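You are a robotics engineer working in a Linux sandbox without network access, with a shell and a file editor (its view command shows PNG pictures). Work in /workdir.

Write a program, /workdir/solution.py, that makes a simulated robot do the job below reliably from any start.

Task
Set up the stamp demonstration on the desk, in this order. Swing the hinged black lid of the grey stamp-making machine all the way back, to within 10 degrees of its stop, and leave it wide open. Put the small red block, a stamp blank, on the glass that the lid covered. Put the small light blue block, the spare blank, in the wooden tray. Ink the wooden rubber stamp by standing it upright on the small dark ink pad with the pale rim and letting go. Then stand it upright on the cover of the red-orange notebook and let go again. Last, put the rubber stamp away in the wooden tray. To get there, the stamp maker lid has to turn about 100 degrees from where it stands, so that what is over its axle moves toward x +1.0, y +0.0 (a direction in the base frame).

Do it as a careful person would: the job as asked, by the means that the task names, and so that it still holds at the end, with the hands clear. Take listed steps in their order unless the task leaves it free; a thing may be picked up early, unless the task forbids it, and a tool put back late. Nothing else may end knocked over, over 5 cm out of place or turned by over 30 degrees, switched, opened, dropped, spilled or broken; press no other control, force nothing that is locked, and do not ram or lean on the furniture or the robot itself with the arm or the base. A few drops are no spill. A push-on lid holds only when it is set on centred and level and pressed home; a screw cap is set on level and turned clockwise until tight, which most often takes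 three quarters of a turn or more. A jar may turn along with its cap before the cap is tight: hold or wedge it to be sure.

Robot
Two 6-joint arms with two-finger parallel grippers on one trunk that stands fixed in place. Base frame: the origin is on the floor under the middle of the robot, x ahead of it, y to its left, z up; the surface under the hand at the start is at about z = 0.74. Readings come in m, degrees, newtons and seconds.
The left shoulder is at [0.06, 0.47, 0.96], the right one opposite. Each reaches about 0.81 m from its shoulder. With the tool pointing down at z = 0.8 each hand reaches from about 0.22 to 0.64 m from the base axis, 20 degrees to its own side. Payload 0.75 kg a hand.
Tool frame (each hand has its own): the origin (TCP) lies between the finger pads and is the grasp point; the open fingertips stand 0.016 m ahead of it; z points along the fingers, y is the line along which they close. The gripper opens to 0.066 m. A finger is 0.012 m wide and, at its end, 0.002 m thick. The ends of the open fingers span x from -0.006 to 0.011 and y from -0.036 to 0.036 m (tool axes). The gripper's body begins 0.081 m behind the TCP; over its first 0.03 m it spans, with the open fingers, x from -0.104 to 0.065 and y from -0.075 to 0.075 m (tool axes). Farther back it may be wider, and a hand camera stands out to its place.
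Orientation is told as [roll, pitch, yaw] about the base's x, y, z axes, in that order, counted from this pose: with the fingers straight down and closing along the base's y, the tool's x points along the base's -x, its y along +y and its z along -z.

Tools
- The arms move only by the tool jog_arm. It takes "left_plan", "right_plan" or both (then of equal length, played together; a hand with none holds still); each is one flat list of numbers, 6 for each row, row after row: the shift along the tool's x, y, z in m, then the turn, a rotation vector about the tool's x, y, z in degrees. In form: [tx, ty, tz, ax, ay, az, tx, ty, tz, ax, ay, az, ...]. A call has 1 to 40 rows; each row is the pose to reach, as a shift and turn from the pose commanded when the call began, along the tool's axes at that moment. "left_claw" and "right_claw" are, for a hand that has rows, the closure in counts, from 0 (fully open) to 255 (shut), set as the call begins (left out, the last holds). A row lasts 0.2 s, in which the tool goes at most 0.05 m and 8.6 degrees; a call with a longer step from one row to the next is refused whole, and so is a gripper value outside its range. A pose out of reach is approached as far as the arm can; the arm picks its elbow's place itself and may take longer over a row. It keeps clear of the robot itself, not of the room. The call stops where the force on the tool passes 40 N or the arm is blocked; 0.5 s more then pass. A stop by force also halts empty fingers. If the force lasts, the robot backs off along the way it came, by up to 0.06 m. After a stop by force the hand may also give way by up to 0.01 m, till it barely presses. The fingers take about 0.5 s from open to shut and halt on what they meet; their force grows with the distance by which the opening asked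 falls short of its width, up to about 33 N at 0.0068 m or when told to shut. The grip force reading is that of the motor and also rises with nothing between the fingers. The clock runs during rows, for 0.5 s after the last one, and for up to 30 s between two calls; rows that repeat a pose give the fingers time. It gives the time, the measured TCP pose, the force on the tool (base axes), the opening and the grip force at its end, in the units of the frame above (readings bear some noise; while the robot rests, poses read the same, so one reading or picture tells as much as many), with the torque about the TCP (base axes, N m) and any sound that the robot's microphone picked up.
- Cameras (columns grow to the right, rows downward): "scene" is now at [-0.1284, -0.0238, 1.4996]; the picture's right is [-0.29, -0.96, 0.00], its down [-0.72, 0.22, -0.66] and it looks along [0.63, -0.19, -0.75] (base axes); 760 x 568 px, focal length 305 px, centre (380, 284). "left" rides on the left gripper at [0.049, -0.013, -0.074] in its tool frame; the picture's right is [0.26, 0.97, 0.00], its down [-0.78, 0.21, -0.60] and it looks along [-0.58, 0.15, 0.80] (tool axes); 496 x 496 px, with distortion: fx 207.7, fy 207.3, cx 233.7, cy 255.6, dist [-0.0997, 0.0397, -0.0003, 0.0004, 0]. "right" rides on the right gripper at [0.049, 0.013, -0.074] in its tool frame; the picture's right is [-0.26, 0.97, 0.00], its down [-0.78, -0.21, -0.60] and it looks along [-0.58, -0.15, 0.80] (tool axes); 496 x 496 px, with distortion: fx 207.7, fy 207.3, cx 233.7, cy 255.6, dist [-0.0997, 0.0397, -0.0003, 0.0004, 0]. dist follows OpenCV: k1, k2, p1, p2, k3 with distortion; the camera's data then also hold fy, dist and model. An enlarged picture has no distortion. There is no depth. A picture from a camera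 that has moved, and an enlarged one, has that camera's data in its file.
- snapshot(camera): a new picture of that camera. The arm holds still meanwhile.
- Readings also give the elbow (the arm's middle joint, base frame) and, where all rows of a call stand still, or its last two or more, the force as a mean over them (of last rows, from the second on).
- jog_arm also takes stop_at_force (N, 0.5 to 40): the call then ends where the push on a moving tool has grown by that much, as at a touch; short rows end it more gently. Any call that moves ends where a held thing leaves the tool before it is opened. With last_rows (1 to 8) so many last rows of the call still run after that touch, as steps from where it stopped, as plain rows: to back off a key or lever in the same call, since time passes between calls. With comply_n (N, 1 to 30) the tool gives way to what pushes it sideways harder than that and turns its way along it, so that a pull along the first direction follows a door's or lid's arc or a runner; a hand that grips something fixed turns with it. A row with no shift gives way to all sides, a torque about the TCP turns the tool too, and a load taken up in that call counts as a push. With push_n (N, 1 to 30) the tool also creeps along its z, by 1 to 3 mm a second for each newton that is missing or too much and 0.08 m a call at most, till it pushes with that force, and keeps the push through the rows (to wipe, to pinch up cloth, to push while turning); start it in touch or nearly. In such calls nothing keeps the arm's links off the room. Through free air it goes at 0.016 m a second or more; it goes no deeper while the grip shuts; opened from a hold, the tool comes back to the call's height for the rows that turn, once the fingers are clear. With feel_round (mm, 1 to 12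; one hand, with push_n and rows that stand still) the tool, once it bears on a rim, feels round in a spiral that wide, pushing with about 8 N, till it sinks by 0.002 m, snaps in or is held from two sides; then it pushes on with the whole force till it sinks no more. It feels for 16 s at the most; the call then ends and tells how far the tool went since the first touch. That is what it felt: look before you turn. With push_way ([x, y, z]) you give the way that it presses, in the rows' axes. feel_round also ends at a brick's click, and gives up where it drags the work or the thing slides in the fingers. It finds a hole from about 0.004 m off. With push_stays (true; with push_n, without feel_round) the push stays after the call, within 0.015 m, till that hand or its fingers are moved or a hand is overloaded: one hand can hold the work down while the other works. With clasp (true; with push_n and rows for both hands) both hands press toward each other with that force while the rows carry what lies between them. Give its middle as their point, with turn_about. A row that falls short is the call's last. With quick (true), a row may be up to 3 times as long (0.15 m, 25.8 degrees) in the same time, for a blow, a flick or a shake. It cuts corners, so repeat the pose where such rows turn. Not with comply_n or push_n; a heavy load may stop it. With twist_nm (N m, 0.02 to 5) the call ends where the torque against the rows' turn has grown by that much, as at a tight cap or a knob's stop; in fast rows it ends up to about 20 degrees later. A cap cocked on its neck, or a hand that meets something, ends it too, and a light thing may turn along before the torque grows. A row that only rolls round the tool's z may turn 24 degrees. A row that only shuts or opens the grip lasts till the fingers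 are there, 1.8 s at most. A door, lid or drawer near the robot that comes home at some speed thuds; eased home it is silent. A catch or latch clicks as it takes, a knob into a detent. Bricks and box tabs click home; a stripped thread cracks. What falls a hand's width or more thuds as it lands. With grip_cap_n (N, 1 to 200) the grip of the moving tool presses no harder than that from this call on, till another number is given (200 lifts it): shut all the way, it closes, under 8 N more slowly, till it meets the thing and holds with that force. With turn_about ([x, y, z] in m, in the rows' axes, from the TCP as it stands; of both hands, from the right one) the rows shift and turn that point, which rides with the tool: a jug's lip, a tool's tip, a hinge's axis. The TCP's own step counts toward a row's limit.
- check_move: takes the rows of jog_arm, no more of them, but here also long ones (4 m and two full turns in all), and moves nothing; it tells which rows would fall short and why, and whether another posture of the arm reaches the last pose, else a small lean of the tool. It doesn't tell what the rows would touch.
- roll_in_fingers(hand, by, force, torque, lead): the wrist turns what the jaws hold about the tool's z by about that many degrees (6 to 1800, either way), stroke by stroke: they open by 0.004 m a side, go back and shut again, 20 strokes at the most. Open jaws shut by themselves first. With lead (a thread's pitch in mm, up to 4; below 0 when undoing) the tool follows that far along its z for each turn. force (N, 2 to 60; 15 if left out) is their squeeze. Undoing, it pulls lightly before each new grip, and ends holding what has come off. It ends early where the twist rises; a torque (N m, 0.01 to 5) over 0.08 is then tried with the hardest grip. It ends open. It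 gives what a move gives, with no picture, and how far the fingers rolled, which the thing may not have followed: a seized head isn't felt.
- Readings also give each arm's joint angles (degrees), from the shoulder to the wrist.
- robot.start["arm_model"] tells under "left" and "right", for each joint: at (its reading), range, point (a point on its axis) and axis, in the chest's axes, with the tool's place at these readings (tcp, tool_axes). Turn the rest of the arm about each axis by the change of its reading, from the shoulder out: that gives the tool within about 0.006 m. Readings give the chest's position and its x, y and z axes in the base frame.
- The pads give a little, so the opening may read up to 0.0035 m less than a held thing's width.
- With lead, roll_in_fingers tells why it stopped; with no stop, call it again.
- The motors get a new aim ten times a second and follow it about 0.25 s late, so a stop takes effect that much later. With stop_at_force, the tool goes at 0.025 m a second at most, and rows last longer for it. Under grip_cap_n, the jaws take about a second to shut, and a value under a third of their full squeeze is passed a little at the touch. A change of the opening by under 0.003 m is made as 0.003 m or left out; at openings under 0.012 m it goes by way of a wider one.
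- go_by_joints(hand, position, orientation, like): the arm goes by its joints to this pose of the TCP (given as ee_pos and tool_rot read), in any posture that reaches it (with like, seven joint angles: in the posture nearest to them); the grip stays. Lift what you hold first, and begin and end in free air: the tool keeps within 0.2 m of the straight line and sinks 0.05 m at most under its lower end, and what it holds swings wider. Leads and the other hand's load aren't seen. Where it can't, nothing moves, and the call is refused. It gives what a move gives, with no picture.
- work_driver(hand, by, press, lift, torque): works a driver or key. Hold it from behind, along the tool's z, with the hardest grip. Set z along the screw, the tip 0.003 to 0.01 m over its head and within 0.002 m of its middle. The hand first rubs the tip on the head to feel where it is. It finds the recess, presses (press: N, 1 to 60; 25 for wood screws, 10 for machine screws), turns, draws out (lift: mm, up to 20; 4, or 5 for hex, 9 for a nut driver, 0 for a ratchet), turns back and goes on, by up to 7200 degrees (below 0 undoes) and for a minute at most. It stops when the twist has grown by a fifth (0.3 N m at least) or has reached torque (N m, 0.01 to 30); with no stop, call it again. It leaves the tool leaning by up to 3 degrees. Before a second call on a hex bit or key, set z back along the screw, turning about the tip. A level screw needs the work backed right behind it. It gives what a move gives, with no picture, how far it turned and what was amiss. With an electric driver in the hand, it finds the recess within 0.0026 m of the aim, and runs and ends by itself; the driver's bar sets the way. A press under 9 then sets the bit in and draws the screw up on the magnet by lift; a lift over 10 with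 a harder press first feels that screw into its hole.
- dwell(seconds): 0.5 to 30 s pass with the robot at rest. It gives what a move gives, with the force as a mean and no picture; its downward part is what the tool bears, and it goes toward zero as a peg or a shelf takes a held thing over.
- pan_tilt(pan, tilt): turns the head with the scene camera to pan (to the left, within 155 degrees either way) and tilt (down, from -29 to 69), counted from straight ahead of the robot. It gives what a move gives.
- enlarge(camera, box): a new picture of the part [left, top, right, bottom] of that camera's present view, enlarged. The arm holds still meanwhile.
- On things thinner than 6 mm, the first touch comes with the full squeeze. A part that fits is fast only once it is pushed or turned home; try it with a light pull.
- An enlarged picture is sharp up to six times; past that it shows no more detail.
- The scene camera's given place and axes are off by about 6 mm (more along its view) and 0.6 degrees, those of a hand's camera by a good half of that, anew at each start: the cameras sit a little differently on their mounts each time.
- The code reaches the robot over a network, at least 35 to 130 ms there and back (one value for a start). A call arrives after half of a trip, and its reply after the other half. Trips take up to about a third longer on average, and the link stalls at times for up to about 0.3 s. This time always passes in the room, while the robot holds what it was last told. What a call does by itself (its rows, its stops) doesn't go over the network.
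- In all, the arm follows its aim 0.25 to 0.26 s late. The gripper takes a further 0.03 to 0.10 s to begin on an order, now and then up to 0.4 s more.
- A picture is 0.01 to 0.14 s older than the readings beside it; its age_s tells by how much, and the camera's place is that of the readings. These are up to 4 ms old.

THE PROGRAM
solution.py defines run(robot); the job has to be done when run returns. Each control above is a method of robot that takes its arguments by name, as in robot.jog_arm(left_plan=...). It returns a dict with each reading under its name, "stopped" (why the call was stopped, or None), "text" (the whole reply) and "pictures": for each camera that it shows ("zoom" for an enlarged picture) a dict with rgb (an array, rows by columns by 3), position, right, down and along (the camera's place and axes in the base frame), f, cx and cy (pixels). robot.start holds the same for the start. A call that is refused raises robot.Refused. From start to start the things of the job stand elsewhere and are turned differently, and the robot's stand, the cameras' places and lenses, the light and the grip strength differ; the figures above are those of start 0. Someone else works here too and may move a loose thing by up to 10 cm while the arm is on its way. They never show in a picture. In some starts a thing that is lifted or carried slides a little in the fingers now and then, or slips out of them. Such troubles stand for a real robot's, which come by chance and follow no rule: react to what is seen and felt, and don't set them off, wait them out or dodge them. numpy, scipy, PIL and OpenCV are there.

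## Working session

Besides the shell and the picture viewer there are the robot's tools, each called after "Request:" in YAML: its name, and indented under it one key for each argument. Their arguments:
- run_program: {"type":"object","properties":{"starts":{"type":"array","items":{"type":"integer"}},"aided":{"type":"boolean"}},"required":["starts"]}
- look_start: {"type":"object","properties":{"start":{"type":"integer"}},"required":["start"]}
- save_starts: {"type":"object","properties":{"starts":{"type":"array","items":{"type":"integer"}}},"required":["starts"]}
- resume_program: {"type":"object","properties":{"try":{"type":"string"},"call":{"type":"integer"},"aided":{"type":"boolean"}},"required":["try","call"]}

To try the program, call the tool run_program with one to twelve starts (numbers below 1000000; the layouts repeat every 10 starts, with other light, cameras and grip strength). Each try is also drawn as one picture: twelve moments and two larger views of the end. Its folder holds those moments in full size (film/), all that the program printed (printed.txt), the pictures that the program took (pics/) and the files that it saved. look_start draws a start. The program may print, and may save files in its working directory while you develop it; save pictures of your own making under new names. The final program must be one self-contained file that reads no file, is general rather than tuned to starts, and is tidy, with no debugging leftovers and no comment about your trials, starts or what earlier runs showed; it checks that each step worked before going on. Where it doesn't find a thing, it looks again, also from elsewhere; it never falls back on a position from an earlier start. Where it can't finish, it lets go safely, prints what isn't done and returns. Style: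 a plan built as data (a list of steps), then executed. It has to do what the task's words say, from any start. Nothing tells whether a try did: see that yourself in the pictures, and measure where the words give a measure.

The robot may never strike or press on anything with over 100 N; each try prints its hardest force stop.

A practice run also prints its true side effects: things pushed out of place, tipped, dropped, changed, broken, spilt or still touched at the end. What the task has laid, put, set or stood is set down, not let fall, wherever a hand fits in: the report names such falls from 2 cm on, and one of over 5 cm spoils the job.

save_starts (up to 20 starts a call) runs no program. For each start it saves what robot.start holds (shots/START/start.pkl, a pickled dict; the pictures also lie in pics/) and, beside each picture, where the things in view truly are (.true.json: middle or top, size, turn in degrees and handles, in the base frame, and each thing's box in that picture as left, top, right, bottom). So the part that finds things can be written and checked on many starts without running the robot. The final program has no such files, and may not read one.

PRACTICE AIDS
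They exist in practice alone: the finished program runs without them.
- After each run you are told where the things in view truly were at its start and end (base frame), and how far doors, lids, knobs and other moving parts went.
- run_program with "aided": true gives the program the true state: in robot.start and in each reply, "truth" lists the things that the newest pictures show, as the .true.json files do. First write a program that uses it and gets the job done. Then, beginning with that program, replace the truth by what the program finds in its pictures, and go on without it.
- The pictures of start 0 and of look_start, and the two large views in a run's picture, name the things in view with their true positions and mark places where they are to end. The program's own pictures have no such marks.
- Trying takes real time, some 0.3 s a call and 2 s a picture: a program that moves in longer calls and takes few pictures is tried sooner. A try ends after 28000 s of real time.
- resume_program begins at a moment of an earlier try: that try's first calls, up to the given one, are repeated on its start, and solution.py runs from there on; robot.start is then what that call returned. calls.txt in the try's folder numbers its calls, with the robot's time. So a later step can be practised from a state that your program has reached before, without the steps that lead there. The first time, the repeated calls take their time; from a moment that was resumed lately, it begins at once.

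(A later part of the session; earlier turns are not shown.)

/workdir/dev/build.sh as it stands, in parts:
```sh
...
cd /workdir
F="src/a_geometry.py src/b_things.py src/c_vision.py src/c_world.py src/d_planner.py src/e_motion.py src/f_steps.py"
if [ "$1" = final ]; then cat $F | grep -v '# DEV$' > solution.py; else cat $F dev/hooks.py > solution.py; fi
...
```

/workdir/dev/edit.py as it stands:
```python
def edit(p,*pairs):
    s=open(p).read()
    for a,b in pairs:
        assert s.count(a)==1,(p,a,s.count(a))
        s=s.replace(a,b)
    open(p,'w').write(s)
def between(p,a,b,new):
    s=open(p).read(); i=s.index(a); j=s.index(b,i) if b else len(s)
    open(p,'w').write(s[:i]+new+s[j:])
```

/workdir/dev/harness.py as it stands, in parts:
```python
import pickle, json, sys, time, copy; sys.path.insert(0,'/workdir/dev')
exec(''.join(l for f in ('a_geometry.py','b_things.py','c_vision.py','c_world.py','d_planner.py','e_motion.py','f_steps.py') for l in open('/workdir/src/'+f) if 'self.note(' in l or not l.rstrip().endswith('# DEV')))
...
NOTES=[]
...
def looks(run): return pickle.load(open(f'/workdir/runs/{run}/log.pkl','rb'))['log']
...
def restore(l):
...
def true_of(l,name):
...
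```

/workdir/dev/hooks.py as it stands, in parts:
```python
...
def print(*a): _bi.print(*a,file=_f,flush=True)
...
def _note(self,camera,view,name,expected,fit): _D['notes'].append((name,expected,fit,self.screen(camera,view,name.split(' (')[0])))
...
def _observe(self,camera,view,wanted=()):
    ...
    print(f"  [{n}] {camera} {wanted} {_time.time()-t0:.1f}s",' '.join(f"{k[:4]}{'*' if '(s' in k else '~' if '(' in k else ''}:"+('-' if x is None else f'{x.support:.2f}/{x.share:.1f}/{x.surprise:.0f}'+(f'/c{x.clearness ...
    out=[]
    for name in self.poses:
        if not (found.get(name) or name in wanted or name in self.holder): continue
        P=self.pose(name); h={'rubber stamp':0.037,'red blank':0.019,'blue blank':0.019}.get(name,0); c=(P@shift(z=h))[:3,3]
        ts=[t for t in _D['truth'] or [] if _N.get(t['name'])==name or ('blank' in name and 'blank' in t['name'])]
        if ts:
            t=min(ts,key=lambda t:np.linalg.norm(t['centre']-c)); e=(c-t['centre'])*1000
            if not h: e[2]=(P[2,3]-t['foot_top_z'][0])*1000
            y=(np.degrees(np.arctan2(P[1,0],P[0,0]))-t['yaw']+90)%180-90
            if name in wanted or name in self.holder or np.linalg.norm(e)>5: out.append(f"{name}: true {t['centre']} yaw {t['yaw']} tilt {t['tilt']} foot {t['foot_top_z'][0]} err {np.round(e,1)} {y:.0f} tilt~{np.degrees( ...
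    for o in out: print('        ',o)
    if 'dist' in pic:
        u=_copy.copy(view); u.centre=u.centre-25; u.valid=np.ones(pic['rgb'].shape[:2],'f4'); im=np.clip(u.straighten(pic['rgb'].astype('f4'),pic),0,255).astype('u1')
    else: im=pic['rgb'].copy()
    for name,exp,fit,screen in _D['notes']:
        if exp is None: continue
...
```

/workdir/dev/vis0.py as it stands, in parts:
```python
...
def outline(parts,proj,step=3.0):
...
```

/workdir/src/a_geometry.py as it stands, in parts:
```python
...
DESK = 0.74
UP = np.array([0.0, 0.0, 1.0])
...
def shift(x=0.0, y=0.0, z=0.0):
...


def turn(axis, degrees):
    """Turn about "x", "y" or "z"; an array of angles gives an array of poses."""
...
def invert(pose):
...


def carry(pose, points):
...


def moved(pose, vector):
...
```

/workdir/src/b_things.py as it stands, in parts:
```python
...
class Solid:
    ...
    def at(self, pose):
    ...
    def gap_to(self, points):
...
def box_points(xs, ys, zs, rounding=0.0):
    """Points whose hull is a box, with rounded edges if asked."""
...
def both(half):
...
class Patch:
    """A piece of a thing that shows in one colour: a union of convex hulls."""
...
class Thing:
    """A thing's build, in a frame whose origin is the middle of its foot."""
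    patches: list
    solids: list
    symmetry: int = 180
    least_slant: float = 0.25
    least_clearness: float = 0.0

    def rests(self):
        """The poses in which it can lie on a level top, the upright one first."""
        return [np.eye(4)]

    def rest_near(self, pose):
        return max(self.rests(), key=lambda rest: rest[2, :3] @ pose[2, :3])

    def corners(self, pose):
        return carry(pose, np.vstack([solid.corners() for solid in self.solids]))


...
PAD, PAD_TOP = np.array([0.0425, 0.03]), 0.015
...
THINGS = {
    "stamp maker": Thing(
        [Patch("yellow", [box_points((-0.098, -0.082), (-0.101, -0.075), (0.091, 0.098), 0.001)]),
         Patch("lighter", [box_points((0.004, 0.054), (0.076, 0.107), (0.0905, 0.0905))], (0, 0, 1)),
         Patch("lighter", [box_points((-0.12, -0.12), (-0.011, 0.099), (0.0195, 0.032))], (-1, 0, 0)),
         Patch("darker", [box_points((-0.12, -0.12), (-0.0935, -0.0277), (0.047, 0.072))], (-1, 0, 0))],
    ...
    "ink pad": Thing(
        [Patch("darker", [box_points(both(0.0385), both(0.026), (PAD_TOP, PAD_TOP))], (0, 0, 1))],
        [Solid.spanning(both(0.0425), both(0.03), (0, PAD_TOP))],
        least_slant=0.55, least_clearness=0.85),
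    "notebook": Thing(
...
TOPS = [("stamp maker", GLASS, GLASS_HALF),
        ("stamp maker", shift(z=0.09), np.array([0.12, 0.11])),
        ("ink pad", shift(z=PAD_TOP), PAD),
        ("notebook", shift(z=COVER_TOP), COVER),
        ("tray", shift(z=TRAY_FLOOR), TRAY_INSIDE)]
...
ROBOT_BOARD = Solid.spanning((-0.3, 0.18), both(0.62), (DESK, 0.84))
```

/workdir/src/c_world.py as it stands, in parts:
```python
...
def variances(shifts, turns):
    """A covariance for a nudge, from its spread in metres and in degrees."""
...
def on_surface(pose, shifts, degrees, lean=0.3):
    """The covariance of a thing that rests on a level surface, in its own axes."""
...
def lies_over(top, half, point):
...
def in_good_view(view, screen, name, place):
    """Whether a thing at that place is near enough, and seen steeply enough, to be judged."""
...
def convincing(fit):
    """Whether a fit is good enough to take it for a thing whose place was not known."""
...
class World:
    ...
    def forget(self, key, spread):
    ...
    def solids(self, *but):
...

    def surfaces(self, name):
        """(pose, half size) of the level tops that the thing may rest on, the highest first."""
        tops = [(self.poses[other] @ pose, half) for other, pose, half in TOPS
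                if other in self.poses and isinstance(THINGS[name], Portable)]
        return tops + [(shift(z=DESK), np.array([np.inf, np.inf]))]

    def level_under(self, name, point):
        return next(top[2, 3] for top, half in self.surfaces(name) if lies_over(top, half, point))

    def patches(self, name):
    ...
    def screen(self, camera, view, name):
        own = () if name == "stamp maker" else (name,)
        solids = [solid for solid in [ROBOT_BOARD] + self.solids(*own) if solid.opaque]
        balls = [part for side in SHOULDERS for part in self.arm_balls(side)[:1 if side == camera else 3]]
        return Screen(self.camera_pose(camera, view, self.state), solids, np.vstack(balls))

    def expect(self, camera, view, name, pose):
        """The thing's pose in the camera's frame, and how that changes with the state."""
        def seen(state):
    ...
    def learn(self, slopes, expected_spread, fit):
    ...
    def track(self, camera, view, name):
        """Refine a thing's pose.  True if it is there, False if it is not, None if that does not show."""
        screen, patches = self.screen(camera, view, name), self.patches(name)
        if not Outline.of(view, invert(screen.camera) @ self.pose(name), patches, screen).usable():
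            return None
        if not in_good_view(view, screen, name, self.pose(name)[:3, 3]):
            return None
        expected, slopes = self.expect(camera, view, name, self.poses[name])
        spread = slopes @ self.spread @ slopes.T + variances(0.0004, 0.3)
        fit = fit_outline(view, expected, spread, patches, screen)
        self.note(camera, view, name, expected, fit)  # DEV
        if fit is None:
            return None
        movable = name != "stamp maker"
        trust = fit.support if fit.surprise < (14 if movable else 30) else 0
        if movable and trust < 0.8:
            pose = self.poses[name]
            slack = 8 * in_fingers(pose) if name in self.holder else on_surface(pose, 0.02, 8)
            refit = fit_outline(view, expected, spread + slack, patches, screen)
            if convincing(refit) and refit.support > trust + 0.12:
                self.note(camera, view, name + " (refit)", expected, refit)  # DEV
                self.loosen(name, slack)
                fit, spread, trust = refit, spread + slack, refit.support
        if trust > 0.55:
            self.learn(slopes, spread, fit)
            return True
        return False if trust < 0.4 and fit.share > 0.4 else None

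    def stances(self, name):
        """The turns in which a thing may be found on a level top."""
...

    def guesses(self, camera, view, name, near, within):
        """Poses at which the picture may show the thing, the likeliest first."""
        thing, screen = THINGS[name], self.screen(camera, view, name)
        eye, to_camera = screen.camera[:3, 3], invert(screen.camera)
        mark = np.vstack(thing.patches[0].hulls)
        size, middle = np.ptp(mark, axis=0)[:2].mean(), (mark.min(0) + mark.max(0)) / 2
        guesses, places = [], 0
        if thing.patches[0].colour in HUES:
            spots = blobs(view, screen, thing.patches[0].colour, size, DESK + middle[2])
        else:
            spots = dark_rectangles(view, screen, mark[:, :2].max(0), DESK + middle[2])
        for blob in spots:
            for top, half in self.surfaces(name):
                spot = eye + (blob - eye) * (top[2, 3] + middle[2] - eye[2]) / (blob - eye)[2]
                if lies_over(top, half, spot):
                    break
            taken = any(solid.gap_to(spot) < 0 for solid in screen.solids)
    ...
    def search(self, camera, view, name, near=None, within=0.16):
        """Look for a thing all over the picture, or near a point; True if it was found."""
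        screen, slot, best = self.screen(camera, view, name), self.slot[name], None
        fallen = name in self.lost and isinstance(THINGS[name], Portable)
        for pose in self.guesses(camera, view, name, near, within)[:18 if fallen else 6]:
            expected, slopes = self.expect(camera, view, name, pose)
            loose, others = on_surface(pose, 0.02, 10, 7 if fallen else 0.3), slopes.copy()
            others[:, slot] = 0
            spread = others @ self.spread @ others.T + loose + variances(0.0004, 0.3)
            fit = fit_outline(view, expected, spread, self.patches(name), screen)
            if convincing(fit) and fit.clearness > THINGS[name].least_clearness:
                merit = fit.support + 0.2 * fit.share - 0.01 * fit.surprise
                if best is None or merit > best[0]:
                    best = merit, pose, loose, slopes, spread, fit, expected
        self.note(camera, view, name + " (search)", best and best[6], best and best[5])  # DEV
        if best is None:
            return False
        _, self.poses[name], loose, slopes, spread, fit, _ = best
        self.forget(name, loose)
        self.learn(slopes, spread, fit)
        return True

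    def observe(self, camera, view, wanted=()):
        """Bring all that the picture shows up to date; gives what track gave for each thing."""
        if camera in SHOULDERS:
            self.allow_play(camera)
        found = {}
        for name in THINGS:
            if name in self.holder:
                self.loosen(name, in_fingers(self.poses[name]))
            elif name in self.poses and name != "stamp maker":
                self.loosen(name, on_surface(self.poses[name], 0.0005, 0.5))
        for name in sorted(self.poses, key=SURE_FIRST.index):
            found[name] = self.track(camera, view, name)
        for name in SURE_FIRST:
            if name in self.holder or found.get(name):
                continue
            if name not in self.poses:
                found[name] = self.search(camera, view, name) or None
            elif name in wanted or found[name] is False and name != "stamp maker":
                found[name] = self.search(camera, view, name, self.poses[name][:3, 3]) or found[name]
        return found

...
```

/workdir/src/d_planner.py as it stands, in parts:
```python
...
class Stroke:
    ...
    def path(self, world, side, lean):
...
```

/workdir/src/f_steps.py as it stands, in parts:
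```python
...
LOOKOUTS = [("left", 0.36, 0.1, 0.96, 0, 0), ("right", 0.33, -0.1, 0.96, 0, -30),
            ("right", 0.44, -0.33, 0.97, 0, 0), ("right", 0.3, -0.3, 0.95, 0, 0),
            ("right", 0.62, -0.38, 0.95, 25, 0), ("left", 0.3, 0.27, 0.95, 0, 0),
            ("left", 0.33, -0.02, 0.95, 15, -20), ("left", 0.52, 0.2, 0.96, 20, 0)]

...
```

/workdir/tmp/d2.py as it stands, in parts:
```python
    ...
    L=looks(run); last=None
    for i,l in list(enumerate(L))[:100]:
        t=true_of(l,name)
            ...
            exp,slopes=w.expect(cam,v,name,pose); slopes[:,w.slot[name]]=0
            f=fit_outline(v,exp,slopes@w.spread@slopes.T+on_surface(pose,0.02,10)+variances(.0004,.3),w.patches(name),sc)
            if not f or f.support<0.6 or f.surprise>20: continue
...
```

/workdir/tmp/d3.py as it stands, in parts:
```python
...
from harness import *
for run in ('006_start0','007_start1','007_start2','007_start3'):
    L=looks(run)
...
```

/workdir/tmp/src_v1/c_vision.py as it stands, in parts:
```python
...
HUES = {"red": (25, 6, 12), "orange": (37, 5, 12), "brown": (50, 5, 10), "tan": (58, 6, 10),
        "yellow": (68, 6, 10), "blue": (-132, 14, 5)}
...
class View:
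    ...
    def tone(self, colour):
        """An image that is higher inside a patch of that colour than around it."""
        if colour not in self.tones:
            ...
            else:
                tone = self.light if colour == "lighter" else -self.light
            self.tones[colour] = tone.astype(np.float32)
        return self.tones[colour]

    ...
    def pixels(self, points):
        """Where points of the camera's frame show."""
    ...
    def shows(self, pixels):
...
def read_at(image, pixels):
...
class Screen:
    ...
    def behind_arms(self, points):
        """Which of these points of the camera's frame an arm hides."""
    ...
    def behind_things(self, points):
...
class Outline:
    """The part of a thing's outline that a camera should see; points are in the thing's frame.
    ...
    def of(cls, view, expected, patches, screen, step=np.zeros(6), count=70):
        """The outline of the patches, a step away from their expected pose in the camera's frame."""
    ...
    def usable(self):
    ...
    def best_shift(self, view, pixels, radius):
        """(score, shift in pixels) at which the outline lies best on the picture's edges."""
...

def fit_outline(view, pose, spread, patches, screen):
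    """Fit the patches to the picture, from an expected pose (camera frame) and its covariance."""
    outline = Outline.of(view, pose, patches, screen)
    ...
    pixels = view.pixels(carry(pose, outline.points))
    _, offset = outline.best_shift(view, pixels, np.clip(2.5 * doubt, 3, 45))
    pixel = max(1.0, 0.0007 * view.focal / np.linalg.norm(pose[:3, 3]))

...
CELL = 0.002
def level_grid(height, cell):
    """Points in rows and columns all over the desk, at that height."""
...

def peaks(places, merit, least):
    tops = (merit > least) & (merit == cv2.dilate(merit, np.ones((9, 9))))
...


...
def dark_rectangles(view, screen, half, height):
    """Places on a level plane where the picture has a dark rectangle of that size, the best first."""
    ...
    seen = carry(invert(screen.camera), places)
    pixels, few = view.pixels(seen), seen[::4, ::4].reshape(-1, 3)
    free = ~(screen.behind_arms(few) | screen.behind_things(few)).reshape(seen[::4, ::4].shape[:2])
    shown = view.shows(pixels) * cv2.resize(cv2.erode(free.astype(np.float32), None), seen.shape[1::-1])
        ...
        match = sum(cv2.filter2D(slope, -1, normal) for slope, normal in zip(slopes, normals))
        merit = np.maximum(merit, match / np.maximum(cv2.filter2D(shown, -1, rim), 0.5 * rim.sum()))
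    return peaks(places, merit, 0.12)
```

View /workdir/tmp/a.png

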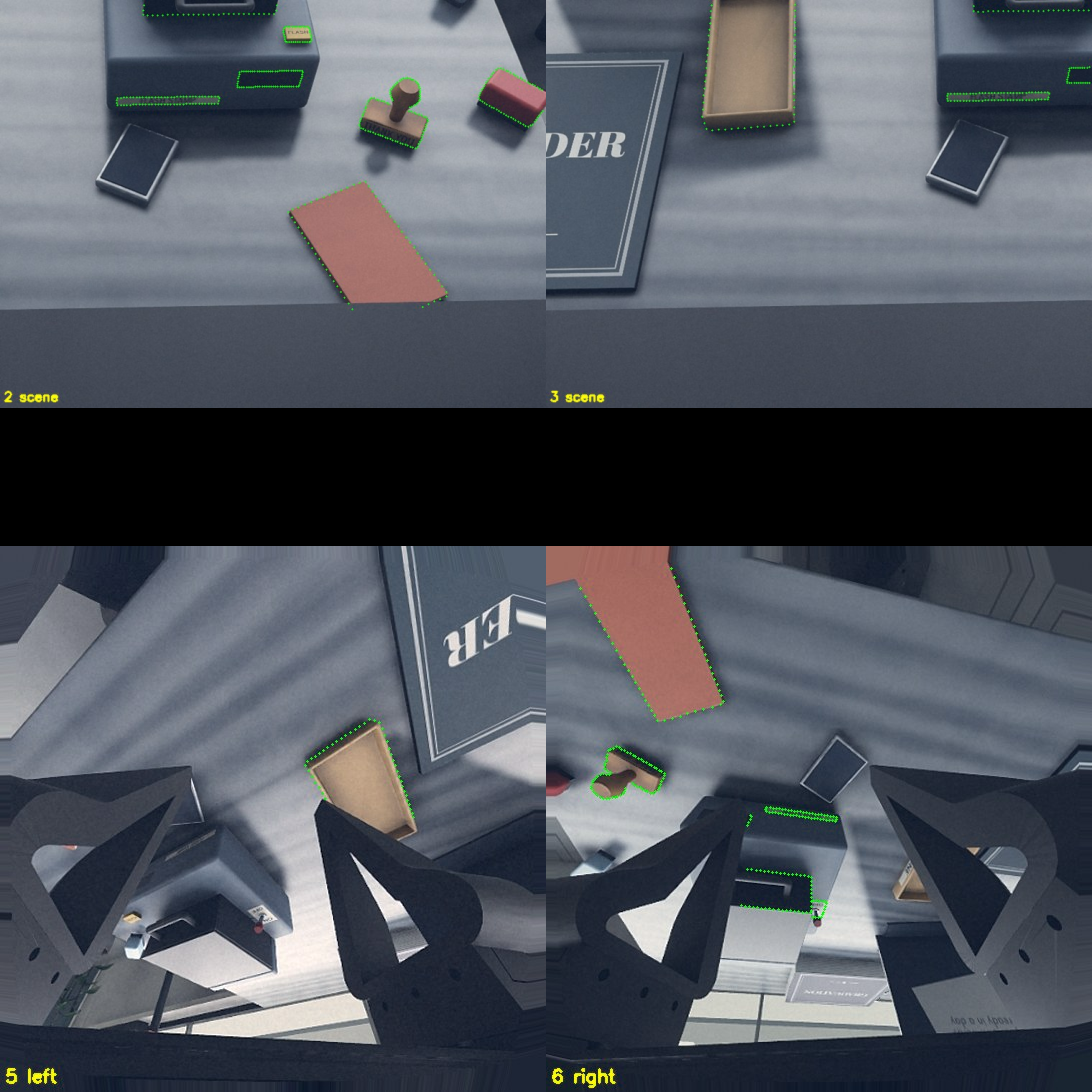

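```bash
cd /workdir && python3 - <<'E'
import sys; sys.path.insert(0,'dev')
from edit import *
edit('src/c_world.py',("solids = [solid for solid in [ROBOT_BOARD] + self.solids(*own) if solid.opaque]","solids = [solid for solid in [ROBOT_BOARD.at(shift(0.01))] + self.solids(*own) if solid.opaque]"))
E
sed -i 's/list(enumerate(L))\[:100\]/list(enumerate(L))[:60]/' tmp/d2.py
python3 tmp/d2.py tmp/r3.pkl 009_start103 009_start106 & python3 tmp/d2.py tmp/r4.pkl 009_start104 009_start105; wait
python3 - <<'E'
import pickle
R=pickle.load(open('/workdir/tmp/r3.pkl','rb'))+pickle.load(open('/workdir/tmp/r4.pkl','rb'))
f=lambda r:f"{r[0][-3:]} {r[1]:3d}{r[2]} err{r[3]*1000:4.0f} sup{r[4]:.2f} cl{r[5]:.2f} sh{r[6]:.2f} fr{r[7]:.2f} ridge{r[8]:.2f} gap{r[9]*1000:.0f} @{r[10]:.2f},{r[11]:.2f}"
T=[r for r in R if r[3]<0.015]; F=[r for r in R if r[3]>=0.015 and r[4]>0.68+0.35*(1-r[7]) and r[6]>0.35]
print(len(T),len(F))
for r in [r for r in T if r[1]<8]: print(f(r))
print()
for r in sorted(F,key=lambda r:-r[5]-0.3*r[6])[:12]: print(f(r))
E
```

```text
Traceback (most recent call last):
  File "/workdir/tmp/d2.py", line 12, in <module>
    w.lose(name); sc=w.screen(cam,v,name); seen=[]
    ~~~~~~^^^^^^
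  File "<string>", line 783, in lose
  File "<string>", line 759, in pose
KeyError: 'ink pad'
Traceback (most recent call last):
  File "/workdir/tmp/d2.py", line 12, in <module>
    w.lose(name); sc=w.screen(cam,v,name); seen=[]
    ~~~~~~^^^^^^
  File "<string>", line 783, in lose
  File "<string>", line 759, in pose
KeyError: 'ink pad'
Traceback (most recent call last):
  File "<stdin>", line 2, in <module>
FileNotFoundError: [Errno 2] No such file or directory: '/workdir/tmp/r3.pkl'
```

```bash
cd /workdir && sed -i 's/w.lose(name);/w.poses.pop(name,None);/' tmp/d2.py dev/recall.py
python3 tmp/d2.py tmp/r3.pkl 009_start103 009_start106 & python3 tmp/d2.py tmp/r4.pkl 009_start104 009_start105; wait
cat > tmp/d2s.py <<'E'
import pickle
R=pickle.load(open('/workdir/tmp/r3.pkl','rb'))+pickle.load(open('/workdir/tmp/r4.pkl','rb'))
f=lambda r:f"{r[0][-3:]} {r[1]:3d}{r[2]} err{r[3]*1000:4.0f} sup{r[4]:.2f} cl{r[5]:.2f} sh{r[6]:.2f} fr{r[7]:.2f} ridge{r[8]:.2f} gap{r[9]*1000:.0f} @{r[10]:.2f},{r[11]:.2f}"
T=[r for r in R if r[3]<0.015]; F=[r for r in R if r[3]>=0.015 and r[4]>0.68+0.35*(1-r[7]) and r[6]>0.35]
print(len(T),len(F))
for r in [r for r in T if r[1]<8]: print(f(r))
print()
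for r in sorted(F,key=lambda r:-r[5]-0.3*r[6])[:12]: print(f(r))
E
python3 tmp/d2s.py
```

```text
59 34
106   1s err  11 sup0.68 cl0.68 sh0.99 fr0.99 ridge0.46 gap36 @0.38,-0.04
106   3s err  10 sup0.69 cl0.67 sh0.99 fr0.99 ridge0.44 gap37 @0.38,-0.04
106   6r err   6 sup1.00 cl0.81 sh0.54 fr0.98 ridge1.00 gap28 @0.39,-0.05
106   7r err  11 sup0.83 cl0.58 sh0.79 fr0.79 ridge0.54 gap23 @0.39,-0.06
104   1s err   1 sup1.00 cl0.99 sh0.99 fr0.99 ridge0.86 gap24 @0.34,-0.05
104   2s err   2 sup1.00 cl0.99 sh0.99 fr0.99 ridge0.80 gap24 @0.34,-0.05
104   3s err   2 sup1.00 cl0.98 sh0.99 fr0.99 ridge0.84 gap24 @0.34,-0.05
104   4s err   2 sup0.98 cl0.99 sh0.46 fr0.46 ridge0.73 gap24 @0.34,-0.05
105   1s err  13 sup0.86 cl0.90 sh0.30 fr0.30 ridge0.86 gap9 @0.23,0.07
105   1s err  13 sup0.97 cl0.98 sh0.39 fr0.39 ridge1.00 gap29 @0.24,0.09
105   3s err  13 sup0.75 cl0.74 sh0.51 fr0.99 ridge0.72 gap8 @0.23,0.07
105   3s err  12 sup0.97 cl0.96 sh0.56 fr0.99 ridge0.97 gap28 @0.24,0.09

103   0s err 398 sup0.82 cl0.81 sh0.99 fr0.99 ridge0.49 gap378 @0.58,-0.09
105   0s err 466 sup0.79 cl0.81 sh0.99 fr0.99 ridge0.47 gap451 @0.66,-0.10
104   0s err 310 sup0.75 cl0.78 sh0.99 fr0.99 ridge0.47 gap430 @0.64,-0.15
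103  54l err 379 sup0.89 cl0.93 sh0.46 fr0.46 ridge0.91 gap43 @0.44,0.37
106   0s err 279 sup0.79 cl0.77 sh0.99 fr0.99 ridge0.47 gap436 @0.64,-0.15
104  23r err 353 sup0.90 cl0.90 sh0.49 fr0.73 ridge0.14 gap-3 @0.64,0.14
104  23r err 354 sup0.90 cl0.90 sh0.49 fr0.90 ridge0.11 gap-2 @0.65,0.12
105  26r err 466 sup0.96 cl0.93 sh0.37 fr0.99 ridge0.00 gap24 @0.69,0.16
105  26r err 498 sup0.93 cl0.92 sh0.38 fr0.83 ridge0.00 gap54 @0.72,0.15
105  26r err 431 sup0.88 cl0.89 sh0.48 fr0.99 ridge0.03 gap-3 @0.65,0.18
104  26r err 343 sup0.74 cl0.87 sh0.41 fr0.99 ridge0.00 gap5 @0.66,0.07
104  22r err 326 sup0.82 cl0.83 sh0.55 fr0.99 ridge0.00 gap7 @0.64,0.09
```

```bash
cd /workdir && python3 - <<'E'
import sys; sys.path.insert(0,'dev')
from edit import *
edit('src/c_vision.py',
('''            else:
                tone = self.light if colour == "lighter" else -self.light
''','''            elif colour == "rimmed":
                # Only what is thin and pale counts.
                ground = cv2.morphologyEx(self.light, cv2.MORPH_OPEN, np.ones((13, 13)))
                tone = -60 * (self.light + 10) / (ground + 10)
            else:
                tone = self.light if colour == "lighter" else -self.light
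'''),
('''def fit_outline(view, pose, spread, patches, screen):
    """Fit the patches to the picture, from an expected pose (camera frame) and its covariance."""''','''def fit_outline(view, pose, spread, patches, screen, aligned=False):
    """Fit the patches to the picture, from an expected pose (camera frame) and its covariance.

    A pose that is aligned already lies about right on the picture, however uncertain it is.
    """'''),
('''    _, offset = outline.best_shift(view, pixels, np.clip(2.5 * doubt, 3, 45))
''','''    if aligned:
        doubt = min(doubt, 0.13 * np.sqrt(pixels.var(0).sum()))
    _, offset = outline.best_shift(view, pixels, np.clip(2.5 * doubt, 3, 45))
'''))
edit('src/c_world.py',("fit = fit_outline(view, expected, spread, self.patches(name), screen)","fit = fit_outline(view, expected, spread, self.patches(name), screen, aligned=True)"))
edit('src/b_things.py',('''        [Patch("darker", [box_points(both(0.0385), both(0.026), (PAD_TOP, PAD_TOP))], (0, 0, 1))],
''','''        [Patch(colour, [box_points(both(0.0385), both(0.026), (PAD_TOP, PAD_TOP))], (0, 0, 1))
         for colour in ("darker", "rimmed")],
'''))
E
sed -i 's/w.patches(name),sc)$/w.patches(name),sc,True)/' tmp/d2.py; grep -c 'sc,True' tmp/d2.py
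python3 tmp/d2.py tmp/r3.pkl 009_start103 009_start106 007_start1 & python3 tmp/d2.py tmp/r4.pkl 009_start104 009_start105 007_start2; wait; python3 tmp/d2s.py
```

```text
1
90 4
106   1s err  10 sup0.90 cl0.81 sh0.99 fr0.99 ridge0.83 gap23 @0.39,-0.05
106   3s err  10 sup0.83 cl0.78 sh0.99 fr0.99 ridge0.83 gap23 @0.39,-0.05
106   7r err  11 sup0.72 cl0.51 sh0.79 fr0.79 ridge0.54 gap23 @0.39,-0.06
rt1   1s err   2 sup1.00 cl0.87 sh0.51 fr0.60 ridge1.00 gap10 @0.23,0.23
104   1s err   1 sup0.88 cl0.84 sh0.99 fr0.99 ridge0.84 gap24 @0.34,-0.05
104   2s err   2 sup0.87 cl0.84 sh0.99 fr0.99 ridge0.80 gap24 @0.34,-0.05
104   3s err   2 sup0.86 cl0.83 sh0.99 fr0.99 ridge0.84 gap24 @0.34,-0.05
104   4s err   2 sup0.78 cl0.71 sh0.47 fr0.47 ridge0.70 gap24 @0.34,-0.05
104   7r err   5 sup0.85 cl0.68 sh0.44 fr0.44 ridge0.87 gap25 @0.35,-0.05
104   7r err  13 sup0.72 cl0.59 sh0.33 fr0.33 ridge0.70 gap24 @0.33,-0.05
105   1s err  13 sup0.74 cl0.68 sh0.30 fr0.30 ridge0.86 gap9 @0.23,0.07
105   1s err  13 sup0.91 cl0.74 sh0.40 fr0.40 ridge1.00 gap29 @0.24,0.09
105   3s err  13 sup0.72 cl0.60 sh0.51 fr0.99 ridge0.72 gap8 @0.23,0.07
105   3s err  12 sup0.86 cl0.77 sh0.57 fr0.99 ridge0.97 gap28 @0.24,0.09
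105   5l err   3 sup0.67 cl0.48 sh0.87 fr0.87 ridge0.48 gap16 @0.23,0.08
rt2   1s err   9 sup0.83 cl0.84 sh0.99 fr0.99 ridge0.77 gap63 @0.35,0.04
rt2   2s err  10 sup0.77 cl0.74 sh0.60 fr0.60 ridge0.62 gap63 @0.35,0.04
rt2   2s err  12 sup0.64 cl0.57 sh0.54 fr0.54 ridge0.50 gap64 @0.34,0.02
rt2   3l err  10 sup0.97 cl0.73 sh0.76 fr0.76 ridge0.86 gap62 @0.35,0.02
rt2   3l err   8 sup0.63 cl0.47 sh0.83 fr0.83 ridge0.40 gap67 @0.34,0.03
rt2   4r err   6 sup0.71 cl0.54 sh0.47 fr0.47 ridge0.71 gap51 @0.36,0.03
rt2   4r err  12 sup0.90 cl0.65 sh0.54 fr0.54 ridge0.84 gap76 @0.34,0.04

rt2  33r err 332 sup0.83 cl0.76 sh0.58 fr0.58 ridge0.83 gap72 @0.29,0.36
rt1  38s err 234 sup0.83 cl0.75 sh0.58 fr0.58 ridge0.37 gap143 @0.43,0.36
rt2  48s err 144 sup0.92 cl0.76 sh0.37 fr0.99 ridge0.92 gap2 @0.47,0.12
rt2  22r err 453 sup0.76 cl0.63 sh0.40 fr0.99 ridge0.11 gap7 @0.71,-0.24
```

```bash
cd /workdir && cat > tmp/d1.py <<'E'
import sys; sys.path.insert(0,'/workdir/dev')
from harness import *
name='ink pad'
for run,idx in (('009_start103',(1,3)),('007_start3',(46,47)),('009_start105',(3,)),('007_start1',(39,))):
  L=looks(run)
  t=[true_of(l,name) for l in L if true_of(l,name)][0][0]
  P=shift(*t['centre'][:2],t['foot_top_z'][0])@turn('z',t['yaw'])
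  for i in idx:
    l=L[i]; w,v,pic=restore(l); w.poses.pop(name,None); sc=w.screen(l['cam'],v,name); t0=time.time()
    b=dark_rectangles(v,sc,np.array([.0385,.026]),DESK+0.015); t1=time.time()
    d=np.linalg.norm((b-P[:3,3])[:,:2],axis=1)
    o=Outline.of(v,invert(sc.camera)@P,w.patches(name),sc,count=40)
    print(run,i,d.argmin(),len(b),d.min().round(3),'share',o.share,len(o.points))
    for g in w.guesses('scene',v,name,None,0)[:2]:
        exp,slopes=w.expect('scene',v,name,g); slopes[:,w.slot[name]]=0
        f=fit_outline(v,exp,slopes@w.spread@slopes.T+on_surface(g,0.02,10)+variances(.0004,.3),w.patches(name),sc,True)
        print('   ',g[:3,3].round(3),np.degrees(np.arctan2(g[1,0],g[0,0])).round(),f and np.round([f.support,f.clearness,f.share,f.framed],2))
E
python3 tmp/d1.py
```

```text
009_start103 1 0 30 0.172 share 0.024691358024691357 2
    [0.576 0.346 0.74 ] 0.0 [0.82 0.71 0.27 0.27]
    [0.592 0.16  0.74 ] 96.0 [0.35 0.33 0.99 0.99]
009_start103 3 15 29 0.007 share 0.41975308641975306 34
    [0.498 0.147 0.74 ] 96.0 [0.19 0.24 0.65 0.99]
    [0.282 0.343 0.74 ] 0.0 [0.28 0.27 0.52 0.52]
007_start3 46 3 13 0.001 share 0.41975308641975306 34
    [0.211 0.053 0.74 ] 12.0 [0.87 0.68 0.34 0.99]
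    [0.22  0.065 0.74 ] 108.0 [0.96 0.75 0.41 0.99]
007_start3 47 3 20 0.001 share 0.41975308641975306 34
    [0.211 0.053 0.74 ] 12.0 [0.87 0.68 0.34 0.99]
    [0.21  0.052 0.74 ] 12.0 [0.87 0.68 0.34 0.99]
009_start105 3 0 39 0.011 share 0.4691358024691358 38
    [0.23  0.072 0.74 ] 12.0 [0.72 0.6  0.51 0.99]
    [0.23  0.073 0.74 ] 12.0 [0.72 0.6  0.51 0.99]
007_start1 39 0 29 0.003 share 0.5432098765432098 44
    [0.234 0.226 0.74 ] 168.0 [1.   0.87 0.54 0.99]
    [0.236 0.226 0.74 ] 168.0 [0.99 0.86 0.55 0.99]
```

```bash
cd /workdir && python3 - <<'E'
import sys; sys.path.insert(0,'dev')
from edit import *
edit('src/c_world.py',("ROBOT_BOARD.at(shift(0.01))","ROBOT_BOARD.at(shift(0.004))"),
("if convincing(fit) and fit.clearness > THINGS[name].least_clearness:","if convincing(fit) and (THINGS[name].coloured or fit.framed > 0.85 and fit.clearness > 0.62):"),
("        if thing.patches[0].colour in HUES:\n","        if thing.coloured:\n"),
("return False if trust < 0.4 and fit.share > 0.4 else None","return False if trust < 0.3 and fit.share > 0.4 else None"),
("merit = fit.support + 0.2 * fit.share - 0.01 * fit.surprise","merit = fit.support + 0.2 * fit.share - 0.005 * fit.surprise"),
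("[:18 if fallen else 6]","[:18 if fallen else 8]"))
edit('src/c_vision.py',("0.5 * rim.sum()","0.4 * rim.sum()"),("seen[::4, ::4].reshape(-1, 3)","seen[::3, ::3].reshape(-1, 3)"),("reshape(seen[::4, ::4].shape[:2])","reshape(seen[::3, ::3].shape[:2])"))
edit('src/b_things.py',("    least_clearness: float = 0.0\n","    coloured: bool = True\n"),("least_slant=0.55, least_clearness=0.85)","least_slant=0.55, coloured=False)"))
edit('src/f_steps.py',('''("left", 0.3, 0.27, 0.95, 0, 0),
            ("left", 0.33, -0.02, 0.95, 15, -20), ("left", 0.52, 0.2, 0.96, 20, 0)]''','''("left", 0.52, 0.2, 0.96, 20, 0),
            ("left", 0.25, 0.2, 0.95, 0, 35), ("left", 0.25, 0.06, 0.95, 0, 45),
            ("right", 0.25, -0.08, 0.95, 0, -45)]'''),('("right", 0.3, -0.3, 0.95, 0, 0)','("right", 0.27, -0.27, 0.95, 0, -25)'))
E
python3 tmp/d1.py; python3 dev/recall.py "ink pad" 2 009_start103 009_start104 007_start3 & python3 dev/recall.py "ink pad" 2 009_start105 009_start106 007_start1; wait
```

```text
009_start103 1 1 37 0.172 share 0.024691358024691357 2
    [0.576 0.346 0.74 ] 0.0 [0.82 0.71 0.27 0.27]
    [0.592 0.16  0.74 ] 96.0 [0.35 0.33 0.99 0.99]
009_start103 3 1 48 0.005 share 0.4691358024691358 38
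    [0.207 0.057 0.74 ] 12.0 [0.81 0.67 0.38 0.99]
    [0.207 0.056 0.74 ] 12.0 [0.81 0.67 0.38 0.99]
007_start3 46 0 19 0.001 share 0.4691358024691358 38
    [0.21  0.052 0.74 ] 12.0 [0.82 0.65 0.4  0.99]
    [0.211 0.053 0.74 ] 12.0 [0.82 0.65 0.4  0.99]
007_start3 47 1 22 0.001 share 0.4691358024691358 38
    [0.21  0.052 0.74 ] 12.0 [0.82 0.65 0.4  0.99]
    [0.211 0.053 0.74 ] 12.0 [0.82 0.65 0.4  0.99]
009_start105 3 0 62 0.011 share 0.5432098765432098 44
    [0.23  0.072 0.74 ] 12.0 [0.65 0.57 0.57 0.99]
    [0.23  0.073 0.74 ] 12.0 [0.67 0.58 0.55 0.99]
007_start1 39 2 40 0.003 share 0.5925925925925926 48
    [0.234 0.226 0.74 ] 168.0 [0.99 0.87 0.6  0.99]
    [0.242 0.211 0.74 ] 72.0 [0.57 0.46 0.72 0.99]
009_start103 miss6r miss36r miss40r miss68r miss72r
009_start104 miss6r miss24r miss26r miss28s miss42s miss44l miss68r FP72r(1.00/0.4@[0.51 0.14 0.74]) miss74r miss82r miss84s
007_start3 miss4r miss52r miss66r miss80r miss94r miss108r
ink pad {'hit': 8, 'miss': 21, 'fp': 1, 'na': 128} 134s
009_start105 miss6r FP58s(0.89/0.5@[0.46 0.11 0.74]) FP88s(0.91/0.6@[0.46 0.11 0.74]) FP102s(0.91/0.6@[0.46 0.11 0.74]) FP106s(0.90/0.6@[0.46 0.11 0.74])
009_start106 miss0s miss2s miss4s miss6r miss24s miss28r miss42l miss46s miss50r miss64l miss66s miss68s miss72r miss86l miss90s miss94r miss108l
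007_start1 FP62l(0.85/0.6@[0.48 0.15 0.74]) FP66l(0.84/0.6@[0.48 0.15 0.74]) miss70l
ink pad {'hit': 13, 'miss': 19, 'fp': 6, 'na': 119} 135s
```

```bash
cd /workdir && sed -i "s/for run,idx in .*/for run,idx in (('009_start106',(0,1,2,4,6,24,46,66)),('009_start104',(6,28,42,84))):/; s/w.guesses('scene'/w.guesses(l['cam']/; s/w.expect('scene'/w.expect(l['cam']/" tmp/d1.py && python3 tmp/d1.py
```

```text
009_start106 0 14 81 0.011 share 0.9876543209876543 80
    [ 0.638 -0.154  0.74 ] 84.0 [0.61 0.6  0.99 0.99]
    [ 0.638 -0.154  0.74 ] 84.0 [0.61 0.6  0.99 0.99]
009_start106 1 2 51 0.009 share 0.9876543209876543 80
    [ 0.394 -0.049  0.74 ] 156.0 [0.9  0.81 0.99 0.99]
    [ 0.394 -0.048  0.74 ] 156.0 [0.91 0.81 0.99 0.99]
009_start106 2 22 38 0.011 share 0.9876543209876543 80
    [ 0.521 -0.51   0.74 ] 0.0 [0.31 0.34 0.47 0.52]
    [ 0.52 -0.51  0.74] 0.0 [0.31 0.34 0.47 0.52]
009_start106 4 19 30 0.009 share 0.8888888888888888 72
    [ 0.32  -0.014  0.74 ] 156.0 [0.66 0.64 0.33 0.33]
    [ 0.326 -0.029  0.74 ] 60.0 [0.73 0.67 0.31 0.31]
009_start106 6 28 43 0.003 share 0.9876543209876543 80
    [ 0.446 -0.082  0.74 ] 60.0 [0.49 0.45 0.7  0.99]
    [ 0.459 -0.088  0.74 ] 156.0 [0.48 0.41 0.55 0.99]
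009_start106 24 20 37 0.005 share 0.9876543209876543 80
    [ 0.519 -0.514  0.74 ] 0.0 [0.34 0.36 0.48 0.51]
    [ 0.572 -0.514  0.74 ] 0.0 [0.32 0.33 0.47 0.47]
009_start106 46 22 38 0.005 share 0.9876543209876543 80
    [ 0.517 -0.514  0.74 ] 0.0 [0.33 0.37 0.48 0.51]
    [ 0.57  -0.514  0.74 ] 0.0 [0.35 0.36 0.47 0.47]
009_start106 66 42 51 0.003 share 0.9876543209876543 80
    [ 0.31  -0.022  0.74 ] 156.0 [0.39 0.4  0.57 0.57]
    [ 0.325 -0.02   0.74 ] 60.0 [0.39 0.38 0.64 0.64]
009_start104 6 32 48 0.01 share 0.9876543209876543 80
    [ 0.427 -0.078  0.74 ] 96.0 [0.24 0.3  0.92 0.99]
    [ 0.456 -0.405  0.74 ] 120.0 [0.21 0.28 0.79 0.84]
009_start104 28 0 24 0.012 share 0.7407407407407407 60
    [ 0.342 -0.05   0.74 ] 48.0 [0.98 0.89 0.74 0.74]
    [ 0.324 -0.067  0.74 ] 48.0 [0.58 0.56 0.51 0.51]
009_start104 42 1 24 0.002 share 0.7654320987654321 62
    [ 0.341 -0.051  0.74 ] 48.0 [0.92 0.86 0.77 0.77]
    [ 0.342 -0.05   0.74 ] 48.0 [0.92 0.86 0.77 0.77]
009_start104 84 0 28 0.013 share 0.7407407407407407 60
    [ 0.342 -0.046  0.74 ] 48.0 [0.9  0.85 0.77 0.77]
    [0.508 0.125 0.74 ] 96.0 [0.73 0.57 0.62 0.99]
```

```bash
cd /workdir && cat > tmp/d4.py <<'E'
import sys; sys.path.insert(0,'/workdir/dev')
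from harness import *
name='ink pad'; D=[]
for run in ('006_start0','007_start1','007_start2','007_start3','009_start103','009_start104','009_start105','009_start106'):
  L=looks(run)
  t=[true_of(l,name) for l in L if true_of(l,name)][0][0]
  P=shift(*t['centre'][:2],t['foot_top_z'][0])@turn('z',t['yaw']); n=0
  for i,l in list(enumerate(L))[:62]:
    w,v,pic=restore(l); w.poses.pop(name,None); sc=w.screen(l['cam'],v,name)
    o=Outline.of(v,invert(sc.camera)@P,w.patches(name),sc,count=40)
    if o.framed<0.85 or not in_good_view(v,sc,name,P[:3,3]) or o.share<0.35: continue
    places = level_grid(DESK+.015, CELL); seen = carry(invert(sc.camera), places)
    pixels, few = v.pixels(seen), seen[::3, ::3].reshape(-1, 3)
    free = ~(sc.behind_arms(few) | sc.behind_things(few)).reshape(seen[::3, ::3].shape[:2])
    D.append((run,i,l['cam'],P,o.share,v.shows(pixels),free,read_at(v.light,pixels).astype('f2'),read_at(v.tone('rimmed'),pixels).astype('f2')))
    n+=1
    if n==9: break
pickle.dump(D,open('tmp/pad.pkl','wb')); print(len(D))
E
python3 tmp/d4.py
cat > tmp/d5.py <<'E'
import sys; sys.path.insert(0,'/workdir/dev')
from harness import *
D=pickle.load(open('tmp/pad.pkl','rb')); places=level_grid(DESK+.015,CELL); half=np.array([.0385,.026])
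spots = np.stack(np.meshgrid(*[np.arange(-26, 27) * CELL] * 2), -1)
def run(label,sat,pen,floor,dark):
    out=[]; t0=time.time()
    for run,i,cam,P,share,sh,free,light,rt in D:
        shown=sh*cv2.resize(free.astype('f4'),sh.shape[::-1]); Lg=np.log(np.maximum(light.astype('f4'),0)+10)
        ridge=np.minimum(cv2.morphologyEx(Lg,cv2.MORPH_TOPHAT,np.ones((7,7)))/sat,1)*shown
        merit=np.zeros_like(shown)-9
        for a in range(0,180,6):
            o=(np.abs(spots @ turn("z", a)[:2, :2]) - half).max(-1)
            ring=np.exp(-((o-0.002)/0.002)**2); ring/=ring.sum(); inner=(o<-0.004)*1.0; inner/=inner.sum()
            m=cv2.filter2D(ridge,-1,ring-pen*inner)/np.maximum(cv2.filter2D(shown,-1,ring),floor)
            merit=np.maximum(merit,m)
        pk=peaks(places,merit,0.05); d=np.linalg.norm((pk-P[:3,3])[:,:2],axis=1)
        r=np.nonzero(d<0.016)[0]; out.append(f"{cam[0]}{r[0] if len(r) else '-'}")
    print(label,' '.join(out),'%.2f'%((time.time()-t0)/len(D)))
k=int(sys.argv[1])
for a in [(0.25,1,0.5,0),(0.5,1,0.5,0),(0.25,3,0.5,0),(0.25,3,0.7,0)][k::2]: run(a,*a)
E
python3 tmp/d5.py 0 & python3 tmp/d5.py 1; wait
```

```text
57
(0.25, 1, 0.5, 0) s2 r0 s0 l0 l0 l2 s0 r5 s3 s1 s1 s1 s2 r5 s0 s1 l1 s0 r0 r0 r1 s0 s0 s0 r1 s0 s0 s11 l23 r1 r0 s0 s0 s1 s1 s0 s0 r0 r10 r2 r1 s1 s2 s4 r4 s2 s0 s0 s0 s0 s0 s0 s0 r3 s0 r0 l0 0.50
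(0.25, 3, 0.5, 0) s2 r1 s0 l0 l0 l7 s0 r5 s5 s2 s2 s3 s2 r5 s2 s1 l0 s0 r0 r1 r2 s0 s0 s0 r1 s0 s0 s12 l32 r0 r0 s1 s0 s5 s2 s0 s0 r1 r8 r7 r3 s2 s2 s13 r4 s16 s7 s3 s3 s3 s0 s3 s0 r6 s0 r1 l0 0.48
(0.5, 1, 0.5, 0) s2 r0 s0 l0 l0 l4 s0 r1 s5 s1 s1 s2 s2 r2 s2 s2 l1 s0 r0 r1 r1 s0 s0 s1 r1 s0 s2 s12 l15 r1 r1 s0 s0 s2 s4 s0 s0 r0 r10 r4 r2 s3 s3 s6 r3 s3 s2 s0 s0 s2 s0 s0 s0 r0 s0 r0 l0 0.50
(0.25, 3, 0.7, 0) s0 r0 s0 l0 l0 l7 s0 r5 s2 s1 s0 s1 s0 r0 s0 s0 l0 s0 r0 r0 r1 s0 s0 s4 r0 s0 s6 s13 l28 r0 r0 s1 s0 s5 s0 s0 s0 r0 r1 r0 r0 s0 s0 s12 r2 s9 s6 s2 s0 s0 s0 s1 s0 r3 s0 r0 l0 0.50
```

```bash
cd /workdir && python3 - <<'E'
import sys; sys.path.insert(0,'dev')
from edit import *
between('src/c_vision.py','def peaks(',None,'''def peaks(merit, least):
    """The indices of the local peaks, the highest first."""
    tops = (merit > least) & (merit == cv2.dilate(merit, np.ones((9, 9))))
    return tuple(np.argwhere(tops)[np.argsort(-merit[tops])].T)


def blobs(view, screen, colour, size, height):
    """Places on a level plane where the picture has a spot of that colour and size, the best first."""
    places = level_grid(height, 2 * CELL)
    pixels = view.pixels(carry(invert(screen.camera), places))
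    tone, shown = read_at(view.tone(colour), pixels), view.shows(pixels).astype(np.float32)
    near, wide = (cv2.GaussianBlur(tone * shown, (0, 0), size * k / CELL)
                  / (cv2.GaussianBlur(shown, (0, 0), size * k / CELL) + 1e-6) for k in (0.15, 0.4))
    return places[peaks((near - wide) / HUES[colour][2] * shown, 0.25)]


def pale_frames(view, screen, half, height):
    """Poses on a level plane at which a thin pale line frames a plain rectangle, the best first."""
    places = level_grid(height, CELL)
    seen = carry(invert(screen.camera), places)
    pixels, few = view.pixels(seen), seen[::3, ::3].reshape(-1, 3)
    free = ~(screen.behind_arms(few) | screen.behind_things(few)).reshape(seen[::3, ::3].shape[:2])
    shown = view.shows(pixels) * cv2.resize(free.astype(np.float32), seen.shape[1::-1])
    light = np.log(np.maximum(read_at(view.light, pixels), 0) + 10)
    lines = np.minimum(cv2.morphologyEx(light, cv2.MORPH_TOPHAT, np.ones((7, 7))) / 0.25, 1) * shown
    spots = np.stack(np.meshgrid(*[np.arange(-26, 27) * CELL] * 2), -1)
    angles, merits = np.arange(0, 180, 6), []
    for angle in angles:
        outside = (np.abs(spots @ turn("z", angle)[:2, :2]) - half).max(-1)
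        rim, inside = (part / part.sum() for part in (np.exp(-(outside / 0.002 - 1) ** 2), outside < -0.004))
        merits.append(cv2.filter2D(lines, -1, rim - inside) / np.maximum(cv2.filter2D(shown, -1, rim), 0.55))
    best = peaks(np.max(merits, 0), 0.12)
    return moved(turn("z", angles[np.argmax(merits, 0)[best]]), places[best])
''')
between('src/c_world.py','    def surfaces(self, name):','    def level_under','''    def tops(self, but):
        """(pose, half size) of the level tops of the things, the highest first."""
        return [(self.poses[name] @ pose, half) for name, pose, half in TOPS if name in self.poses and name != but]

    def surfaces(self, name):
        """The tops on which the thing may rest."""
        desk = [(shift(z=DESK), np.array([np.inf, np.inf]))]
        return self.tops(name) + desk if isinstance(THINGS[name], Portable) else desk

''')
between('src/c_world.py','    def guesses(self','    def observe(','''    def guesses_by_colour(self, view, screen, name, plausible):
        """Poses at which the picture may show the thing, the likeliest first."""
        eye, to_camera = screen.camera[:3, 3], invert(screen.camera)
        patch = THINGS[name].patches[0]
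        mark = np.vstack(patch.hulls)
        size, middle = np.ptp(mark, axis=0)[:2].mean(), (mark.min(0) + mark.max(0)) / 2
        places = []
        for blob in blobs(view, screen, patch.colour, size, DESK + middle[2]):
            for top, half in self.surfaces(name):
                spot = eye + (blob - eye) * (top[2, 3] + middle[2] - eye[2]) / (blob - eye)[2]
                if lies_over(top, half, spot):
                    places += [(spot - eye, top[2, 3])] if plausible(spot) else []
                    break
        guesses = []
        for (ray, level), stance in itertools.product(places[:5], self.stances(name)):
            pose = moved(stance, level * UP)
            centre = carry(pose, middle[None])[0]
            pose = moved(pose, eye + ray * (centre[2] - eye[2]) / ray[2] - centre)
            outline = Outline.of(view, to_camera @ pose, self.patches(name), screen, count=36)
            if outline.usable():
                pixels = view.pixels(carry(to_camera @ pose, outline.points))
                score, offset = outline.best_shift(view, pixels, 0.3 * size * view.focal / np.linalg.norm(ray))
                aside = screen.camera[:3, :2] @ offset / view.focal * (ray @ screen.camera[:3, 2])
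                aside -= (ray + aside) * aside[2] / (ray + aside)[2]
                guesses.append((score * outline.share ** 0.3, moved(pose, aside)))
        guesses = [pose for score, pose in sorted(guesses, key=lambda guess: -guess[0]) if score > 0.25]
        return guesses[:18 if name in self.lost else 6]

    def guesses_by_rim(self, view, screen, name, plausible):
        """Poses on the bare desk at which the picture may show the thing's pale rim."""
        corner = THINGS[name].patches[0].hulls[0].max(0)
        return [pose @ shift(z=-corner[2]) for pose in pale_frames(view, screen, corner[:2], DESK + corner[2])
                if plausible(pose[:3, 3])
                and not any(lies_over(top, half + 0.02, pose[:3, 3]) for top, half in self.tops(name))][:14]

    def search(self, camera, view, name, near=None):
        """Look for a thing all over the picture, or near a point; True if it was found."""
        thing, screen, best = THINGS[name], self.screen(camera, view, name), None
        lean = 7 if name in self.lost and isinstance(thing, Portable) else 0.3

        def plausible(spot):
            return (in_good_view(view, screen, name, spot)
                    and (near is None or np.linalg.norm((spot - near)[:2]) < 0.16)
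                    and all(solid.gap_to(spot) > 0 for solid in screen.solids))

        guesses = self.guesses_by_colour if thing.coloured else self.guesses_by_rim
        for pose in guesses(view, screen, name, plausible):
            expected, slopes = self.expect(camera, view, name, pose)
            loose, others = on_surface(pose, 0.02, 10, lean), slopes.copy()
            others[:, self.slot[name]] = 0
            spread = others @ self.spread @ others.T + loose + variances(0.0004, 0.3)
            fit = fit_outline(view, expected, spread, self.patches(name), screen, aligned=True)
            if convincing(fit) and (thing.coloured or fit.framed > 0.7 and fit.clearness > 0.62):
                merit = fit.support + 0.2 * fit.share - 0.005 * fit.surprise
                if best is None or merit > best[0]:
                    best = merit, pose, loose, slopes, spread, fit
        self.note(camera, view, name + " (search)", best and self.expect(camera, view, name, best[1])[0], best and best[5])  # DEV
        if best is None:
            return False
        _, self.poses[name], loose, slopes, spread, fit = best
        self.forget(name, loose)
        self.learn(slopes, spread, fit)
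        return True

''')
E
python3 dev/recall.py "ink pad" 1 009_start103 009_start104 007_start3 007_start2 & python3 dev/recall.py "ink pad" 1 009_start105 009_start106 007_start1 006_start0; wait
```

```text
009_start103 FP2s(0.81/0.4@[0.21 0.06 0.74]) miss5l miss6r miss36r miss37r miss40r miss68r miss72r miss73r FP75r(0.81/0.4@[0.23 0.08 0.74])
009_start104 miss23r miss24r miss26r miss44l miss45l miss68r miss72r miss74r miss75r miss82r
007_start3 miss3l miss4r miss51l miss52r miss65l miss66r miss79l miss80r miss93l miss94r miss107l miss108r
007_start2 miss22r miss39l miss58r miss61r miss62r
ink pad {'hit': 46, 'miss': 35, 'fp': 2, 'na': 315} 349s
009_start105 miss5l miss6r miss71r
009_start106 miss37r miss42l miss51r miss59r miss64l miss86l miss108l
007_start1 miss70l miss73l
006_start0 miss44l miss45l miss66r
ink pad {'hit': 68, 'miss': 15, 'fp': 0, 'na': 317} 351s
```

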